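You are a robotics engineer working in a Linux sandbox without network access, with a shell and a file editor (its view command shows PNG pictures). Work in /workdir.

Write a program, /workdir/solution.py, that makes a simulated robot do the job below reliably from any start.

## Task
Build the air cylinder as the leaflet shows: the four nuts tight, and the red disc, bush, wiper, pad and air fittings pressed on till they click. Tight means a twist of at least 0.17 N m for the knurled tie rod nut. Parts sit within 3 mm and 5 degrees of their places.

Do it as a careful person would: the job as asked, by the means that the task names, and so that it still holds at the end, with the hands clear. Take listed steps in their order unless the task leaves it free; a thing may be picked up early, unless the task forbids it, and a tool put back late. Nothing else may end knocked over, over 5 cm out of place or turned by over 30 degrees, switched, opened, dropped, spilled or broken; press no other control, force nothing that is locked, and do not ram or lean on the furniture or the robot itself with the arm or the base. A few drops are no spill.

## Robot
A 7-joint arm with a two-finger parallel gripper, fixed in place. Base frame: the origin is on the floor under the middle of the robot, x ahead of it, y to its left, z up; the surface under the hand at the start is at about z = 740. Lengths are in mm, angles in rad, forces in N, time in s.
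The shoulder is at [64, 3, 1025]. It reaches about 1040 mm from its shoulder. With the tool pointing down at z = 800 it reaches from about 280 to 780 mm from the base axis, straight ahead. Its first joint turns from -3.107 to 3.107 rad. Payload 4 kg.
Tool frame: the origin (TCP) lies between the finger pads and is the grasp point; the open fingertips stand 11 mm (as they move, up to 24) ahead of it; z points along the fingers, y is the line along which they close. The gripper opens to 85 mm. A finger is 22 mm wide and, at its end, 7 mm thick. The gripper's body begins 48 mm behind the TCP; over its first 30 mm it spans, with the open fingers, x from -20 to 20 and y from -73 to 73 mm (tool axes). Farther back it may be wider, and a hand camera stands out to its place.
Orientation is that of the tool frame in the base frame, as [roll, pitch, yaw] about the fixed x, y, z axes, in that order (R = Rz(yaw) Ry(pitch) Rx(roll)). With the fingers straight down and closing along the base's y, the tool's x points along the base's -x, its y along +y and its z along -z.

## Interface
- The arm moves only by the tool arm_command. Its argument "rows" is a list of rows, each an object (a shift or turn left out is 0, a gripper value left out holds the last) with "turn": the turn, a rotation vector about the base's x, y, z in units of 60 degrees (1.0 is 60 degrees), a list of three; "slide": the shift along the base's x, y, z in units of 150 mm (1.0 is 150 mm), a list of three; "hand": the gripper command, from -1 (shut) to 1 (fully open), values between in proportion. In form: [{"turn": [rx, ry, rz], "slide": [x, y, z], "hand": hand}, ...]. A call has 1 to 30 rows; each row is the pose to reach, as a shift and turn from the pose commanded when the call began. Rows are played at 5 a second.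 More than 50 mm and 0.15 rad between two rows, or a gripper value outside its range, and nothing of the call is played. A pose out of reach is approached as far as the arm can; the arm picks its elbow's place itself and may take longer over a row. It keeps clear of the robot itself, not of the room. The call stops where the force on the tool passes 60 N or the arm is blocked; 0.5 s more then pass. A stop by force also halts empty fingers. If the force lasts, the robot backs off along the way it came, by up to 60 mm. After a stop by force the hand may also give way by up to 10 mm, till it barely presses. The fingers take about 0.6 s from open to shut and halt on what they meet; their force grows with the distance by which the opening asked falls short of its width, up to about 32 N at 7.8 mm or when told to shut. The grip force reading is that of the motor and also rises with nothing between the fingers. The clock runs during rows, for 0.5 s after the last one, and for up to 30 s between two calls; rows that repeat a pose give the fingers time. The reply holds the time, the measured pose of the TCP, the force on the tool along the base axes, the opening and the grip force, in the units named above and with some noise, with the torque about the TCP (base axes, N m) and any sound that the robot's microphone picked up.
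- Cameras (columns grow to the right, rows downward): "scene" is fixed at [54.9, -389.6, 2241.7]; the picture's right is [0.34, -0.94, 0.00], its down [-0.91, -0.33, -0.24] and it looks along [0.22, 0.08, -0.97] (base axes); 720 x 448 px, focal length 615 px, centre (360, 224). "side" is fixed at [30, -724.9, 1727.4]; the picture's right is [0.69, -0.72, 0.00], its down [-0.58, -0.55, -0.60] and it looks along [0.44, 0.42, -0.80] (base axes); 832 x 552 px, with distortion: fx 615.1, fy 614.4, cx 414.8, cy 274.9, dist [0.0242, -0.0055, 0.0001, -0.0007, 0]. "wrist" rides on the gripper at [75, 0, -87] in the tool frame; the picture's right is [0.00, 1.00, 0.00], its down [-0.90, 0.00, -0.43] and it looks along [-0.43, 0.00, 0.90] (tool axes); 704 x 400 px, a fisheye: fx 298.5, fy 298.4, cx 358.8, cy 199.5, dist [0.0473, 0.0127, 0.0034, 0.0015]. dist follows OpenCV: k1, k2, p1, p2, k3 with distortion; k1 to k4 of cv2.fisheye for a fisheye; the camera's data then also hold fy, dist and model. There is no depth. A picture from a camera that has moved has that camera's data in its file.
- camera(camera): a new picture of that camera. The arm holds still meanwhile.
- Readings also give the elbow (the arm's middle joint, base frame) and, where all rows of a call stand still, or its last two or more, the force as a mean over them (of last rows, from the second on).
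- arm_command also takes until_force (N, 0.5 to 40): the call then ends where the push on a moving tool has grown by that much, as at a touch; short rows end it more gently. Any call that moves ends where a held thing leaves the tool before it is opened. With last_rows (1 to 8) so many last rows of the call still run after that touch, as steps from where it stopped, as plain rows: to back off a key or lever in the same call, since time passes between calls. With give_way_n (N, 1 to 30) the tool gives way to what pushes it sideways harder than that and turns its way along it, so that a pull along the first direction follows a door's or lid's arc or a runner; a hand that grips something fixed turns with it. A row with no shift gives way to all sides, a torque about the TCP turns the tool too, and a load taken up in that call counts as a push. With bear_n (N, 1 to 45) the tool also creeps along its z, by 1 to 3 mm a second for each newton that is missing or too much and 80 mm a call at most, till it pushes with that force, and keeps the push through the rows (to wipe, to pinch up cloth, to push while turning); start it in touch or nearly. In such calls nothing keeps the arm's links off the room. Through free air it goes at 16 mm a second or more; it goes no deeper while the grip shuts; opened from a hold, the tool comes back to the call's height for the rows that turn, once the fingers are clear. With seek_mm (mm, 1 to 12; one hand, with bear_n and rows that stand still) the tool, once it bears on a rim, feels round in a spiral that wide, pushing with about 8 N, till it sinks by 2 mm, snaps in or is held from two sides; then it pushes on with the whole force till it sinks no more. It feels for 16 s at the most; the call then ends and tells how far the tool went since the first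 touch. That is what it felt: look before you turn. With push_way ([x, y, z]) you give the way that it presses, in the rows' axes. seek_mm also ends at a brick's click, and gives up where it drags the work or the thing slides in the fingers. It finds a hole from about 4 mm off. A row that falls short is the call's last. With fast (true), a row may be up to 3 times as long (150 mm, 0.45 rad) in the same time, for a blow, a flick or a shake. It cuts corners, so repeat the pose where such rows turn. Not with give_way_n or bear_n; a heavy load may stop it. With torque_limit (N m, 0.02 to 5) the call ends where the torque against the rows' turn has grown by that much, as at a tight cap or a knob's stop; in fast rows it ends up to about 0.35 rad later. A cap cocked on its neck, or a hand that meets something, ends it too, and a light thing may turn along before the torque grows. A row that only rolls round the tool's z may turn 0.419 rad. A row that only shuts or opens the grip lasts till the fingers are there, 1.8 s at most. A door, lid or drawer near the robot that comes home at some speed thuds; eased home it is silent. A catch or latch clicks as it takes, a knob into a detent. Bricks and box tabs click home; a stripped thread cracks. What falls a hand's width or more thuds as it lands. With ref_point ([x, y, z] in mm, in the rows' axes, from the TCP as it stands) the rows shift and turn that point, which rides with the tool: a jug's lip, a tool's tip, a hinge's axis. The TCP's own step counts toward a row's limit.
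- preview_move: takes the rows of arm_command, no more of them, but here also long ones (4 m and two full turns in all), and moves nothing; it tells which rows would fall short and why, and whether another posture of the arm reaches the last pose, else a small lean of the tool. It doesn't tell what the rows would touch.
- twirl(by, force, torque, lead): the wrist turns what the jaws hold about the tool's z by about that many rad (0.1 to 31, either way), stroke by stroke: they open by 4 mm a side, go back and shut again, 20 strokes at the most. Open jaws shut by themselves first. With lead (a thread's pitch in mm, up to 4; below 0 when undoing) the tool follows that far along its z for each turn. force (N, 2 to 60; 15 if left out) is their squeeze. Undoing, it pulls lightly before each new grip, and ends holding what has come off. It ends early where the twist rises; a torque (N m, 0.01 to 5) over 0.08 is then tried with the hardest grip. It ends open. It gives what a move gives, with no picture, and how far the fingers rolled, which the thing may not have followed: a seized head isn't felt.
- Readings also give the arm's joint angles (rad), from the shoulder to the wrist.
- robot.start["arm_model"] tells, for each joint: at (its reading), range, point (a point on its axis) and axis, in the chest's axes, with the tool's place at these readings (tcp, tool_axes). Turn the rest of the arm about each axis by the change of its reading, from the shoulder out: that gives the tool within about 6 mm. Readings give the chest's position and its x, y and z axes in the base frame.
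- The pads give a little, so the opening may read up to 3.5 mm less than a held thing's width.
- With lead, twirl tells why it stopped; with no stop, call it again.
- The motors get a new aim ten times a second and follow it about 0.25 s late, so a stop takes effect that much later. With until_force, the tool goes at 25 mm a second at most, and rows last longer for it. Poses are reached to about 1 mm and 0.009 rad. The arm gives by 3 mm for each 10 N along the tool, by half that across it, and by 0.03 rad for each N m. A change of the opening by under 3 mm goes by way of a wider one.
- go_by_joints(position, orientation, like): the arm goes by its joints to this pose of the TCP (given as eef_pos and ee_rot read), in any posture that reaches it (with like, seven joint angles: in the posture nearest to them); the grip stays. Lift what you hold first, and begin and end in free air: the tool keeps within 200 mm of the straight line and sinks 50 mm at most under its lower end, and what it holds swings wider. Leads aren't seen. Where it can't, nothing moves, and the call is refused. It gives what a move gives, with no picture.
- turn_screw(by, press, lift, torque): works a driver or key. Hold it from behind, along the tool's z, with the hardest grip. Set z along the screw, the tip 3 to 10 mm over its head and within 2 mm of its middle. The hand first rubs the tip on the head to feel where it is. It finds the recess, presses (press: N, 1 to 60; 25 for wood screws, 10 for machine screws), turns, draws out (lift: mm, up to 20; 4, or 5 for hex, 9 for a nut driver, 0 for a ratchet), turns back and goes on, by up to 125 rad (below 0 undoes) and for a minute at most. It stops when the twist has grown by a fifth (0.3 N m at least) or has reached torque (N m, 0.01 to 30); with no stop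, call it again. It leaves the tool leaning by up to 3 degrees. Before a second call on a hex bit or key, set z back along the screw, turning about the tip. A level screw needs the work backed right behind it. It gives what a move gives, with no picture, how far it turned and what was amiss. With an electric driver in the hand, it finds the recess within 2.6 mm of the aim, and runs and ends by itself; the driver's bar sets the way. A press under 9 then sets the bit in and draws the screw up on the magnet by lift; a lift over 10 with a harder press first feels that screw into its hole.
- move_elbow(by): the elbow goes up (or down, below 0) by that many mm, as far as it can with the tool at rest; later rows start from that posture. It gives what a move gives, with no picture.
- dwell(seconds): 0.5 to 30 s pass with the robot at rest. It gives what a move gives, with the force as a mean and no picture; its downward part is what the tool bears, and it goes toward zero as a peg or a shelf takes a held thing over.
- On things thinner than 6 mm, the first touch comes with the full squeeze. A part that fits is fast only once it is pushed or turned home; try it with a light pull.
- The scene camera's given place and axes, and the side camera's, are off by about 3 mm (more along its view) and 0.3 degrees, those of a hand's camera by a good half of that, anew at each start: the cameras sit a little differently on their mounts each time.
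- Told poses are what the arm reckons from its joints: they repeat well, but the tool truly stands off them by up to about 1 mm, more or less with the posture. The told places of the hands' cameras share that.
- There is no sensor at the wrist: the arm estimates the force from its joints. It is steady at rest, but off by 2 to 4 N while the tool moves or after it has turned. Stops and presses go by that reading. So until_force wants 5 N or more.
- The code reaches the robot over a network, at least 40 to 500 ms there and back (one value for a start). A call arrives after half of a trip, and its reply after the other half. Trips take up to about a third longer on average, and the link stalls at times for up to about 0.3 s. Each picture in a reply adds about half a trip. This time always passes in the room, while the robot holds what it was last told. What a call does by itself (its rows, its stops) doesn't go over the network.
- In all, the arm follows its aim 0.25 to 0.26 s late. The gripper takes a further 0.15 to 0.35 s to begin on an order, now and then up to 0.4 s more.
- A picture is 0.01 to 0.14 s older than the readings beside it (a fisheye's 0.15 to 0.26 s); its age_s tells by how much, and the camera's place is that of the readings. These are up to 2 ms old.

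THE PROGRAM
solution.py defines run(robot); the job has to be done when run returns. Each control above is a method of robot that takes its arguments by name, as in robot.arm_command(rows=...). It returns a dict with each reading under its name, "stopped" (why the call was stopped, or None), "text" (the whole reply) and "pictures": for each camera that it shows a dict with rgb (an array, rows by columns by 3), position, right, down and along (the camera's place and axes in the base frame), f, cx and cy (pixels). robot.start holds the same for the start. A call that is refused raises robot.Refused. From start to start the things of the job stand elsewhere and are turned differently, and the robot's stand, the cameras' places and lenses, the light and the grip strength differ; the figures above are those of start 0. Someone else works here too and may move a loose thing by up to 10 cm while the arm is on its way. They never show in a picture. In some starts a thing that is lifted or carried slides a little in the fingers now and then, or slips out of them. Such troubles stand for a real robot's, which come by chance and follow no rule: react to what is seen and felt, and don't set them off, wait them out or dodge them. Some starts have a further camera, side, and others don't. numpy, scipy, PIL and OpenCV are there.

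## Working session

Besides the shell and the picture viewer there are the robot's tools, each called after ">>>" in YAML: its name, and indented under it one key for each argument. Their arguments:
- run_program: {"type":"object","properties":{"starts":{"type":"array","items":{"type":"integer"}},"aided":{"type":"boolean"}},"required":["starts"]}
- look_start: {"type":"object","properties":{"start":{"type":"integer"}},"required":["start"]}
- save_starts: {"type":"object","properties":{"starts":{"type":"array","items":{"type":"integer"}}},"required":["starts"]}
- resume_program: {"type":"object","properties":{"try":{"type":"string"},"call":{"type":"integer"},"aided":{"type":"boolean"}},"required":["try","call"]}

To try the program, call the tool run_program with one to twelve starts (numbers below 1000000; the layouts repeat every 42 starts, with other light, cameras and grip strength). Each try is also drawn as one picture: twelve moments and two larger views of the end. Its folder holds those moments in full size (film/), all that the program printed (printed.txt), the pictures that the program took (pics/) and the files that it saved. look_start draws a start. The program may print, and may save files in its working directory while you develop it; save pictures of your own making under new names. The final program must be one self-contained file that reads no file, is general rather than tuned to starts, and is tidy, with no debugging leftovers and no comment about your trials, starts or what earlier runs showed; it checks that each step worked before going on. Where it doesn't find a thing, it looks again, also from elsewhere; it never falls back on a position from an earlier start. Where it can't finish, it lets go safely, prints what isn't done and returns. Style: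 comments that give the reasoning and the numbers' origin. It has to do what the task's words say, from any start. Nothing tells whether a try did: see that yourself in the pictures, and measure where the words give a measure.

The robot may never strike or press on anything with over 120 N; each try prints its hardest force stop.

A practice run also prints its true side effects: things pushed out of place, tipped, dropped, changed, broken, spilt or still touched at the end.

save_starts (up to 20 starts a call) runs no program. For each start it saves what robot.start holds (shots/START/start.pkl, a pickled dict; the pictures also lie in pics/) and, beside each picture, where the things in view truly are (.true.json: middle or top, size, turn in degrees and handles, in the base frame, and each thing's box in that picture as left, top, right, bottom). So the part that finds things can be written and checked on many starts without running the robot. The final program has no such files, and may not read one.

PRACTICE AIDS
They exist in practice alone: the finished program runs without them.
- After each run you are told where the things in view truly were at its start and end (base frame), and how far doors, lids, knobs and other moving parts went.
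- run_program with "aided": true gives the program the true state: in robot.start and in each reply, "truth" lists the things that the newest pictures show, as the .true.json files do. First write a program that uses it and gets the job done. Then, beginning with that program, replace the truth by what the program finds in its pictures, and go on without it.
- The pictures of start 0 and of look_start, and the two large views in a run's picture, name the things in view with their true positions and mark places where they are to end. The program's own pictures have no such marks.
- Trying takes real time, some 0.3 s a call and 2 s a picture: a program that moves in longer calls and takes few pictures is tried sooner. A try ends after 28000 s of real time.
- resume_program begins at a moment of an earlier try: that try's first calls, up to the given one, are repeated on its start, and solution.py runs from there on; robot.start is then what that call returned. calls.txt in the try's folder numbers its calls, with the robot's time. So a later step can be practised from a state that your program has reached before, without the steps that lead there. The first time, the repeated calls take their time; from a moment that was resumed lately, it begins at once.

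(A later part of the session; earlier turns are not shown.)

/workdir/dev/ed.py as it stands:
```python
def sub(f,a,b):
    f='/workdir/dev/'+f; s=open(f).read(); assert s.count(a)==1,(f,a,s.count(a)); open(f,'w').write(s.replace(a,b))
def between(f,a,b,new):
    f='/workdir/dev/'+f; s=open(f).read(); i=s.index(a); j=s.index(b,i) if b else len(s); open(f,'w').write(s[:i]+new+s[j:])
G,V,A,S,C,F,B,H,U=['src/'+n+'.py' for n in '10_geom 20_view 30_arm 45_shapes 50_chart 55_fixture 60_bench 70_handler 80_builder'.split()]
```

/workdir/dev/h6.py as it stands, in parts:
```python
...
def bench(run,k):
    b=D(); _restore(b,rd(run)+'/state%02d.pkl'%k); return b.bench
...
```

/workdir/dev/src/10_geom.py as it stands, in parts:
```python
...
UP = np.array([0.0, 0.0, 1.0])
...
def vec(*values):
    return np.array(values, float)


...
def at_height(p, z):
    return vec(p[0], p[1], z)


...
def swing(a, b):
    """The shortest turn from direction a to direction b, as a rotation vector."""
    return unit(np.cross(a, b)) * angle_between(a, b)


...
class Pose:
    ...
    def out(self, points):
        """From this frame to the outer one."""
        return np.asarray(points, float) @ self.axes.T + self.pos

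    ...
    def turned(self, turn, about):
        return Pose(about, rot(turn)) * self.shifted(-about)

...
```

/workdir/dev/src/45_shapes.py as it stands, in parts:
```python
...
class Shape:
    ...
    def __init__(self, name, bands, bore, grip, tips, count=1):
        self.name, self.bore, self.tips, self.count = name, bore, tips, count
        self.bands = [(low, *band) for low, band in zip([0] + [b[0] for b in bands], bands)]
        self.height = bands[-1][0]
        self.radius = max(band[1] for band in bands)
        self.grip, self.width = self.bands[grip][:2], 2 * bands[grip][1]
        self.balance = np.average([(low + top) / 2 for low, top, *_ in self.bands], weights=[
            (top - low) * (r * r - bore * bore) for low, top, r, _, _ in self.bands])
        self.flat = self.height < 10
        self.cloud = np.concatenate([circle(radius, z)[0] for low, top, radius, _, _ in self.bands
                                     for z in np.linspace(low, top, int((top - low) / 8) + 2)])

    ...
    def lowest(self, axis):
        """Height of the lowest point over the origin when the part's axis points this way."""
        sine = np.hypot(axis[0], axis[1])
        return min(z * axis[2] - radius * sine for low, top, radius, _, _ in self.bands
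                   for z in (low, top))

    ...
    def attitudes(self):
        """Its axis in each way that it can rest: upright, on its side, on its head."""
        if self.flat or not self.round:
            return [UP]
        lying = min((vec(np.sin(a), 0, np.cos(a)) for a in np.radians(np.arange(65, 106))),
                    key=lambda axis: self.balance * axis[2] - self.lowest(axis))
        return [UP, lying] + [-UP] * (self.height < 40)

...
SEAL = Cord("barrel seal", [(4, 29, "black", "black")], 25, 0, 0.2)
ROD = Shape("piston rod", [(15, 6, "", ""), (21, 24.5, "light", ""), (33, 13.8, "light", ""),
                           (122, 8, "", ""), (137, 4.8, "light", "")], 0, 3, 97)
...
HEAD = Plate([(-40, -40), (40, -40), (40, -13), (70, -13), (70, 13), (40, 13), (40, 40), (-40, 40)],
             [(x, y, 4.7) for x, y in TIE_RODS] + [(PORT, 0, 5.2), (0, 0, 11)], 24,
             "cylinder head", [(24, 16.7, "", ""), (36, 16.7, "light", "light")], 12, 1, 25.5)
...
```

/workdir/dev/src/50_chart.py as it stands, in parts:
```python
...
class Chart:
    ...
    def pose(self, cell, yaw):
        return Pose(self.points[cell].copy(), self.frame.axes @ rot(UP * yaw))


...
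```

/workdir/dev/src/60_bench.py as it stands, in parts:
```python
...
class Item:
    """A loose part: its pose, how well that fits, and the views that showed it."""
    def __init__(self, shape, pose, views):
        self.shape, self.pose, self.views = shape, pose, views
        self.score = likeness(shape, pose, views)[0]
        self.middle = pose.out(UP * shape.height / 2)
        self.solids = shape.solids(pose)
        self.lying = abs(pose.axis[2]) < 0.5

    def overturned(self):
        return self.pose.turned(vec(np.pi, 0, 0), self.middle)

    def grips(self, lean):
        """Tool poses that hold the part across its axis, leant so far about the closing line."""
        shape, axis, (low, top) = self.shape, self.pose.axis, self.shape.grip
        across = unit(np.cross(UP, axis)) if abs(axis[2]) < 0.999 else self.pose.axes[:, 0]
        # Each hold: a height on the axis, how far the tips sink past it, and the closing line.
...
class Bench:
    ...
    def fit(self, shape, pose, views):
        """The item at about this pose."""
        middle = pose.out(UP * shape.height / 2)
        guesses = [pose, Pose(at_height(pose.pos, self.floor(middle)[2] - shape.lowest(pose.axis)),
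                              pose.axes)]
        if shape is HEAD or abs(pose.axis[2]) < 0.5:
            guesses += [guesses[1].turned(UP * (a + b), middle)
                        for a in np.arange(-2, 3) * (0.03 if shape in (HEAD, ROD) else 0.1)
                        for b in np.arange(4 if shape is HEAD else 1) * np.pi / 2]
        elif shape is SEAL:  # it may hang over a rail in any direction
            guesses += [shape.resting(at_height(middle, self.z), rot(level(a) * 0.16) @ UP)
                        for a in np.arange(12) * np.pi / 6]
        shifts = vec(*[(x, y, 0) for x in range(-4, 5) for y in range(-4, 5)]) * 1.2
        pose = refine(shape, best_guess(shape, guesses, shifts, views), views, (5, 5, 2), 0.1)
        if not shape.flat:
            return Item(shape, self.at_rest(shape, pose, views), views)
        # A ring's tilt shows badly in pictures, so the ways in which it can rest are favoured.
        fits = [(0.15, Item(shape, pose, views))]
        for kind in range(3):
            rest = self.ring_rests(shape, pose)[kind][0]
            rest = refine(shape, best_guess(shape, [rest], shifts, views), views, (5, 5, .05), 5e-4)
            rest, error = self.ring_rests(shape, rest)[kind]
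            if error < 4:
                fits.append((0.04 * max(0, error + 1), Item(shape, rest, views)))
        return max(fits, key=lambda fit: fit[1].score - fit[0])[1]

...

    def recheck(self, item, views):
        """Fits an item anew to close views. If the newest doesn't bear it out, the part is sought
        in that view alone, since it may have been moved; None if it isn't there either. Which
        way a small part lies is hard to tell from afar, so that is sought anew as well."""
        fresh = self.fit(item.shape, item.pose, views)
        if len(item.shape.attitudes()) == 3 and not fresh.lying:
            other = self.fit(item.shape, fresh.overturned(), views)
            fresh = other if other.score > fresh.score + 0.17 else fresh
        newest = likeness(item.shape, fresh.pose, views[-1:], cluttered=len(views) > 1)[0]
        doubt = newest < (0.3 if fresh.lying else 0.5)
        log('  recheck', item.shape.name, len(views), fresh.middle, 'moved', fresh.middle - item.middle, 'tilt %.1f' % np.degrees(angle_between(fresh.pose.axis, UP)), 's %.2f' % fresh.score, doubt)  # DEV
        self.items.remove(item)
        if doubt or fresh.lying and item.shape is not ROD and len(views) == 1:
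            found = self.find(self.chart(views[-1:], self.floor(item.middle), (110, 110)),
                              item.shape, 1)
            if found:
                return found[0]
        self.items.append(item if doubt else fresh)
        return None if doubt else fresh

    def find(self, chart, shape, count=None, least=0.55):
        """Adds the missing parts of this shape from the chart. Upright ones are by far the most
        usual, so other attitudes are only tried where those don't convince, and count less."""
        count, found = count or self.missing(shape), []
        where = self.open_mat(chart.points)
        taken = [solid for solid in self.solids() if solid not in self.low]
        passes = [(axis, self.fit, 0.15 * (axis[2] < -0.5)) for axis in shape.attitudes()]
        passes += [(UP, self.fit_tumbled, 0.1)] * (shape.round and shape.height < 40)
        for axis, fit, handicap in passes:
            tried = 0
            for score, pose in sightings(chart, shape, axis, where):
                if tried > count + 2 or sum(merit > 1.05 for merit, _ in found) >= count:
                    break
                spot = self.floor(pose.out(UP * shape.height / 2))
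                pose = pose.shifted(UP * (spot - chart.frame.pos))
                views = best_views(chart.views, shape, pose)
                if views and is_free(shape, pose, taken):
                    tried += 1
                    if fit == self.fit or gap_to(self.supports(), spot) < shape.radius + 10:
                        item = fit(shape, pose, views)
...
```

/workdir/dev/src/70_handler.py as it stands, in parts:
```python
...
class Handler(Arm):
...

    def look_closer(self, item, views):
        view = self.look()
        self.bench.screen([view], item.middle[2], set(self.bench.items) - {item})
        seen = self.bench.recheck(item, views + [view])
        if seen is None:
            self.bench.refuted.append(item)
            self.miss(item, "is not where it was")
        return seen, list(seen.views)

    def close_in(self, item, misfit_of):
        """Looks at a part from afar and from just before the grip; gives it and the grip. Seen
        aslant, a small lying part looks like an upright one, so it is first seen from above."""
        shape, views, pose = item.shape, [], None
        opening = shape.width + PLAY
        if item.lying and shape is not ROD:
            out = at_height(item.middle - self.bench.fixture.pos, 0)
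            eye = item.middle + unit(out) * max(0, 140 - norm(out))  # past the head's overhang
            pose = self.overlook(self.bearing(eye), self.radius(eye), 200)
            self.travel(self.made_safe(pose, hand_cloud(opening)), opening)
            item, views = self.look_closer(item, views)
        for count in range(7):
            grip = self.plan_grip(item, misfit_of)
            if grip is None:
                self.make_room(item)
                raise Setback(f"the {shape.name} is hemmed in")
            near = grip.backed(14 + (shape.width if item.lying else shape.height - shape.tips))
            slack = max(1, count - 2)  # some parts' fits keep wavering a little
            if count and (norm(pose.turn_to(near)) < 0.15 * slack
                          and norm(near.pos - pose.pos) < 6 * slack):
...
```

View /tmp/b.png

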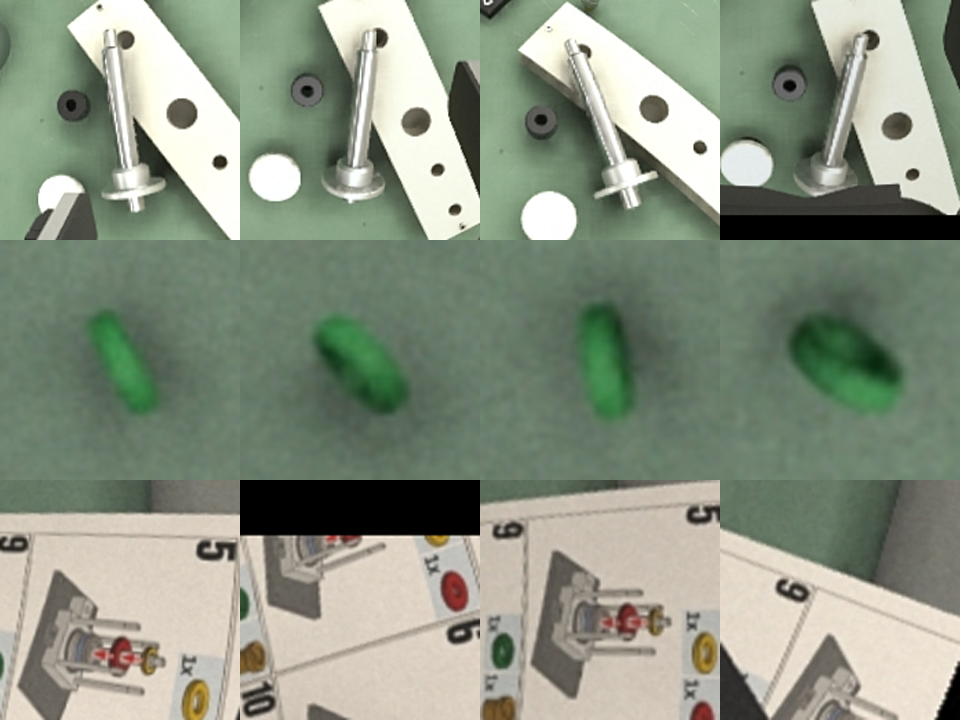

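```bash
cd /workdir/dev && python - <<'E'
from ed import *
sub(S,'''        self.flat = self.height < 10
''','''        self.flat = self.height < 10
        self.stubby = self.round and 10 < self.height < 40  # it may land any way up
''')
sub(S,'''        if self.flat or not self.round:
            return [UP]
''','''        if self is SEAL or not self.round:
            return [UP]
        if self.flat:
            return [UP, vec(1, 0, 0)]
''')
sub(S,'[-UP] * (self.height < 40)','[-UP] * self.stubby')
sub(B,'if len(item.shape.attitudes()) == 3 and not fresh.lying:','if item.shape.stubby and not fresh.lying:')
sub(B,'''    def recheck(self, item, views):
        """Fits an item anew to close views. If the newest doesn't bear it out, the part is sought
        in that view alone, since it may have been moved; None if it isn't there either. Which
        way a small part lies is hard to tell from afar, so that is sought anew as well."""
''','''    def recheck(self, item, views, afresh):
        """Fits an item anew to close views. If the newest doesn't bear it out, the part is sought
        afresh in that view alone, since it may have been moved; None if it isn't there either."""
''')
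sub(B,'if doubt or fresh.lying and item.shape is not ROD and len(views) == 1:','if doubt or afresh:')
sub(H,'def look_closer(self, item, views):','def look_closer(self, item, views, afresh=False):')
sub(H,'recheck(item, views + [view])','recheck(item, views + [view], afresh)')
sub(H,'''Seen
        aslant, a small lying part looks like an upright one, so it is first seen from above."""''','''Seen
        aslant, a small part looks alike any way up, so one that fell is first seen from above."""''')
sub(H,'''        if item.lying and shape is not ROD:
''','''        if item.lying and shape is not ROD or shape.stubby and item not in self.bench.first_items:
''')
sub(H,'''            item, views = self.look_closer(item, views)
        for count''','''            item, views = self.look_closer(item, views, afresh=True)
        for count''')
between(B,'''        middle = pose.out(UP * shape.height / 2)
        guesses = [pose,''','''        elif shape is SEAL''','''        middle = pose.out(UP * shape.height / 2)
        floor = self.floor(pose.out(UP * shape.balance))[2]
        guesses = [pose, Pose(at_height(pose.pos, floor - shape.lowest(pose.axis)), pose.axes)]
        if shape is HEAD or abs(pose.axis[2]) < 0.5:
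            guesses += [guesses[1].turned(UP * (a + b), middle)
                        for a in np.arange(-2, 3) * (0.03 if shape in (HEAD, ROD) else 0.1)
                        for b in np.arange(4 if shape is HEAD else 1) * np.pi / 2]
            if shape is ROD:  # its shaft may rest on something
                guesses += [guess.turned(swing(guess.axis, UP) * share, guess.out(UP * 18))
                            for guess in guesses[2:] for share in (0.05, 0.1, 0.15, 0.2)]
''')
sub(B,'''        if not shape.flat:
            return Item(''','''        if not shape.flat or abs(pose.axis[2]) < 0.3:
            return Item(''')
sub(B,'''        passes = [(axis, self.fit, 0.15 * (axis[2] < -0.5)) for axis in shape.attitudes()]
        passes += [(UP, self.fit_tumbled, 0.1)] * (shape.round and shape.height < 40)
''','''        enough = 1.25 if self.first_views and shape.stubby else 1.05
        passes = [(axis, self.fit, handicap)
                  for axis, handicap in zip(shape.attitudes(), (0, 0.3 * shape.flat, 0.15))]
        passes += [(UP, self.fit_tumbled, 0.1)] * (shape.flat or shape.stubby)
''')
s=open('/workdir/dev/'+B).read().replace('merit > 1.05','merit > enough'); open('/workdir/dev/'+B,'w').write(s)
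E
grep -n "floor(" src/*.py | cut -c1-140; for p in "piston seal" "sensor ring" "cushion ring" "cylinder barrel" "cylinder head" "piston rod" "tie rod nut" "rod bush" "rod wiper ring" "pressure pad" "air fitting" "retaining disc" "barrel seal"; do echo -n "$p: "; grep -h "  hold $p" ../runs/04{0,1,2}_start*/log.txt | grep -v NOTE | sed 's/^[^=]*s=\([0-9.]*\).*/\1/' | sort -n | tr '\n' ' ' | cut -c1-40; echo; done | grep .; grep -h "hold.*NOTE" ../runs/0{38,39,40,41,42}_start*/log.txt | cut -c1-140;  ./sl 030 038 039 040 042 | cut -c1-150 | tail -22
```

```text
src/60_bench.py:97:    def floor(self, point):
src/60_bench.py:125:        floor = self.floor(pose.out(UP * shape.balance))[2]
src/60_bench.py:165:                (shape.resting(at_height(spot, self.floor(middle - away * max(0, gap + 2))[2])), gap),
src/60_bench.py:171:        spot = self.floor(pose.out(UP * shape.height / 2))
src/60_bench.py:191:        rest = shape.resting(self.floor(pose.out(UP * shape.height / 2)), axis)
src/60_bench.py:232:            found = self.find(self.chart(views[-1:], self.floor(item.middle), (110, 110)),
src/60_bench.py:254:                spot = self.floor(pose.out(UP * shape.height / 2))
src/60_bench.py:278:        on_top = 15 < self.floor(item.middle)[2] - self.z < 40
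src/70_handler.py:197:            lift = self.bench.floor(foot)[2] + 4 * share - rod.pos[2] - ROD.lowest(rod.axis)
piston seal: 0.95 0.96 0.96 0.96 0.97 0.97 0.97 0.97 
sensor ring: 0.77 0.89 0.94 0.94 0.94 0.94 0.94 0.95 
cushion ring: 0.89 0.90 0.90 0.91 0.92 0.93 0.93 0.93 
cylinder barrel: 0.51 0.54 0.54 0.54 0.56 0.59 0.60 0.61 
cylinder head: 0.67 0.87 0.88 0.89 0.90 0.90 0.90 0.92 
piston rod: 0.53 0.53 0.57 0.63 0.65 0.66 0.66 0.66 
tie rod nut: 0.24 0.37 0.71 0.73 0.78 0.79 0.81 0.82 
rod bush: 0.68 0.76 0.76 0.81 0.81 0.84 0.84 0.85 
rod wiper ring: 0.54 0.60 0.68 0.69 0.71 0.71 0.72 0.73 
pressure pad: 0.68 0.69 0.70 0.74 0.76 0.76 0.77 0.78 
air fitting: 0.33 0.64 0.64 0.73 0.76 0.79 0.84 0.84 
retaining disc: 0.95 0.96 0.96 0.96 0.97 0.97 0.97 0.97 
barrel seal: 0.59 0.68 0.68 0.73 0.74 0.76 0.80 0.81 
  hold piston rod | [-1.2  0.3 -0.1] -0.00 s=0.49 | [-6.2  0.1  3.6] -0.00 s=0.67 | [-6.8  0.4  4.4] 0.01 s=0.68 NOTENOTE
  hold piston rod | [0.3 0.1 0. ] -0.00 s=0.47 | [2.9 0.2 0.9] -0.00 s=0.26 | [-1.9  1.   2.8] -0.07 s=0.56 NOTENOTE
  hold barrel seal | [-1.1  0.4 -0.2] -0.00 s=0.57 | [-0.1  0.2  2.7] 0.00 s=0.00 | [-0.1 -0.  -3. ] -0.01 s=0.58 NOTENOTE
  hold piston rod | [0.3 0.2 0.3] 0.00 s=0.71 | [-1.7  0.2  2.4] 0.01 s=0.77 | [-0.5  0.1  1.8] 0.02 s=0.73 NOTE
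  hold piston rod | [ 0.5 -0.5  0. ] 0.00 s=0.49 | [-1.  -0.8  3.9] -0.00 s=0.54 | [ 0.4 -0.1 -0.4] -0.01 s=0.52 NOTE
  hold air fitting | [0. 0. 0.] -0.00 s=0.59 | [-0.6  0.1  0.8] 0.00 s=0.49 | [-15.   -0.1   1.5] -0.43 s=0.69 NOTENOTE
  hold rod wiper ring | [-0.5  0.2 -0.2] -0.00 s=0.25 | [0.  0.3 1.3] -0.00 s=0.28 | [-3.5  0.4  2.3] -0.47 s=0.26 NOTE
  hold rod wiper ring | [-0.5  0.2 -0.2] -0.00 s=0.23 | [0.  0.2 1.5] -0.00 s=0.26 | [-4.2  0.3  4.2] -0.39 s=0.31 NOTENOTE
  hold rod wiper ring | [-0.2 -0.1 -0.1] -0.00 s=0.21 | [ 0.  -0.   1.6] -0.00 s=0.25 | [-2.9  0.   3.6] -0.15 s=0.09 NOTE
  hold rod wiper ring | [ 0.3  0.1 -0. ] 0.00 s=0.24 | [0.  0.1 0.4] 0.00 s=0.13 | [-2.8  0.   3.6] -0.42 s=0.33 NOTENOTE
  hold air fitting | [ 0. -0. -0.] -0.00 s=0.45 | [-0.7 -0.   0.9] -0.00 s=0.36 | [-14.3  -0.    3.1] -0.34 s=0.61 NOTENOTE
  hold piston rod | [ 0.1  0.1 -0.1] 0.00 s=0.52 | [0.5 0.5 2.7] 0.00 s=0.54 | [-1.5  0.6  5.7] -0.03 s=0.44 NOTE
  hold piston rod | [-0.7 -0.3 -0. ] 0.00 s=0.64 | [-1.9  0.  -0. ] 0.00 s=0.72 | [-2.  -0.3 -1.2] -0.00 s=0.69 NOTE
  hold piston rod | [-0.1 -0.1  0.1] -0.00 s=0.63 | [-0.1 -0.   3. ] -0.00 s=0.67 | [-0.4 -0.1  3.6] -0.00 s=0.61 NOTE
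  hold piston rod | [1.5 0.1 0.3] 0.00 s=0.60 | [-1.8 -0.1 -0.1] -0.00 s=0.44 | [-0.2  0.1  4.1] 0.03 s=0.63 NOTENOTE
  hold piston rod | [-0.7  0.2  0. ] -0.00 s=0.28 | [-0.2  0.3 31.1] 0.00 s=0.64 | [-0.4  0.3 32.1] 0.00 s=0.54 NOTE
  hold air fitting | [ 0.3 -0.   0. ] 0.00 s=0.28 | [-0.   0.1  3.8] 0.00 s=0.50 | [-20.6   0.1   6.3] -0.62 s=0.33 NOTE
  hold cylinder head | [-0.4  0.7 -0.7] -0.00 s=0.78 | [ 0.3 -0.1 -2.5] -0.00 s=0.78 | [-0.1 -0.3 -3.1] -0.02 s=0.59 NOTE
  hold cylinder head | [0.2 0.1 0. ] 0.00 s=0.56 | [ 0.3 -0.4  0.1] 0.00 s=0.43 | [ 6.   0.8 -3.3] 0.14 s=0.61 NOTENOTE
  hold pressure pad | [0.5 0.3 0. ] -0.00 s=0.44 | [-0.1  0.4  1. ] -0.00 s=0.28 | [-2.3 -0.2 -0.7] -0.12 s=0.55 NOTENOTE
  hold piston seal | [-0.5  0.1 -0.2] -0.00 s=0.73 | [ 0.1  0.1 -1.4] -0.00 s=0.77 | [ 0.2  0.4 -2.2] -0.03 s=0.68 NOTE
  hold air fitting | [-0. -0. -0.] 0.00 s=0.00 | [ 1.1 -0.   1.6] 0.00 s=-0.12 | [ 1.9  0.5 -6.4] 0.45 s=0.16 NOTENOTE
  hold air fitting | [1.1 0.  0. ] 0.00 s=0.50 | [1.  0.1 1.7] -0.00 s=0.80 | [-0.6  0.2  3.5] -0.07 s=0.60 NOTE
030_start3 9 fit tie rod nut -> [-184.9 -225.9] foot 0.0 tilt 0
030_start31 21 fit rod wiper ring -> [-0.5 -0.6] foot 138.0 tilt 0
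030_start31 21 fit rod wiper ring -> [-0.5 -0.6] foot 138.0 tilt 0
030_start31 21 fit rod wiper ring -> [-0.5 -0.6] foot 138.0 tilt 0
030_start31 21 fit rod wiper ring -> [-0.5 -0.6] foot 138.0 tilt 0
030_start31 21 fit rod wiper ring -> [-0.5 -0.6] foot 138.0 tilt 0
030_start31 21 fit rod wiper ring -> [-0.5 -0.6] foot 138.0 tilt 0
030_start4 10 fit tie rod nut -> [-88.5 163.6] foot 0.0 tilt 180
038_start11 1 fit piston rod -> [ -4.1 363.2] foot -20.0 tilt 99
038_start14 0 fit barrel seal -> [-0.2 -0.3] foot 32.0 tilt 0
038_start14 7 fit cylinder head -> [ 55. -146.] foot 0.0 tilt 0
038_start14 9 fit tie rod nut -> [-182.6 -198.3] foot 0.0 tilt 180
038_start14 11 fit tie rod nut -> [-160. 83.1] foot 0.0 tilt 180
038_start3 7 fit cylinder head -> [ 72.1 -266.7] foot 0.0 tilt 0
039_start9 2 fit piston seal -> [40.4 68.3] foot 10.0 tilt 0
040_start11 9 fit tie rod nut -> [ 40.4 -263.4] foot 0.0 tilt 180
040_start16 0 fit barrel seal -> [ -35.9 1437.7] foot -748.0 tilt 90
040_start24 6 fit cylinder barrel -> [-90.2 345. ] foot 0.0 tilt 0
040_start25 2 fit piston seal -> [-0.4 -0.8] foot 48.0 tilt 0
040_start25 10 fit tie rod nut -> [-138.5 -110.7] foot 0.0 tilt 0
040_start8 7 fit cylinder head -> [-43.1 330.4] foot 8.0 tilt 0
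042_start28 5 fit cushion ring -> [ 0. -0.1] foot 70.0 tilt 0
```

```bash
cd /workdir/dev; ls; cat mk; wc -l src/*
```

```text
au.py
base0.py
base1.py
d1.py
d2.py
d3.py
d4.py
d5.py
d6.py
det.py
devlog.py
dr
e1.py
e10.py
e2.py
e3.py
e4.py
e5.py
e6.py
e7.py
e8.py
e9.py
ed.py
exp.py
f1.py
fp.py
h1.py
h2.py
h3.py
h4.py
h5.py
h6.py
h7.py
h8.py
h9.py
kin0.py
lc
lf
lg
lk
meas.py
mk
mont.py
off.py
plan.py
r1.py
r2.py
sl
sm
src
src_old1
src_old2
t1.py
t2.py
t3.py
t4.py
t5.py
t6.py
t7.py
x1.py
x2.py
x3.py
x4.py
x5.py
x6.py
x7.py
x8.py
x9.py
#!/bin/bash
cd /workdir/dev; cat src/*.py devlog.py "$@" > ../solution.py; python -m py_compile ../solution.py
   154 src/10_geom.py
   153 src/20_view.py
   196 src/30_arm.py
   283 src/45_shapes.py
   113 src/50_chart.py
    54 src/55_fixture.py
   295 src/60_bench.py
   436 src/70_handler.py
   463 src/80_builder.py
  2147 total
```

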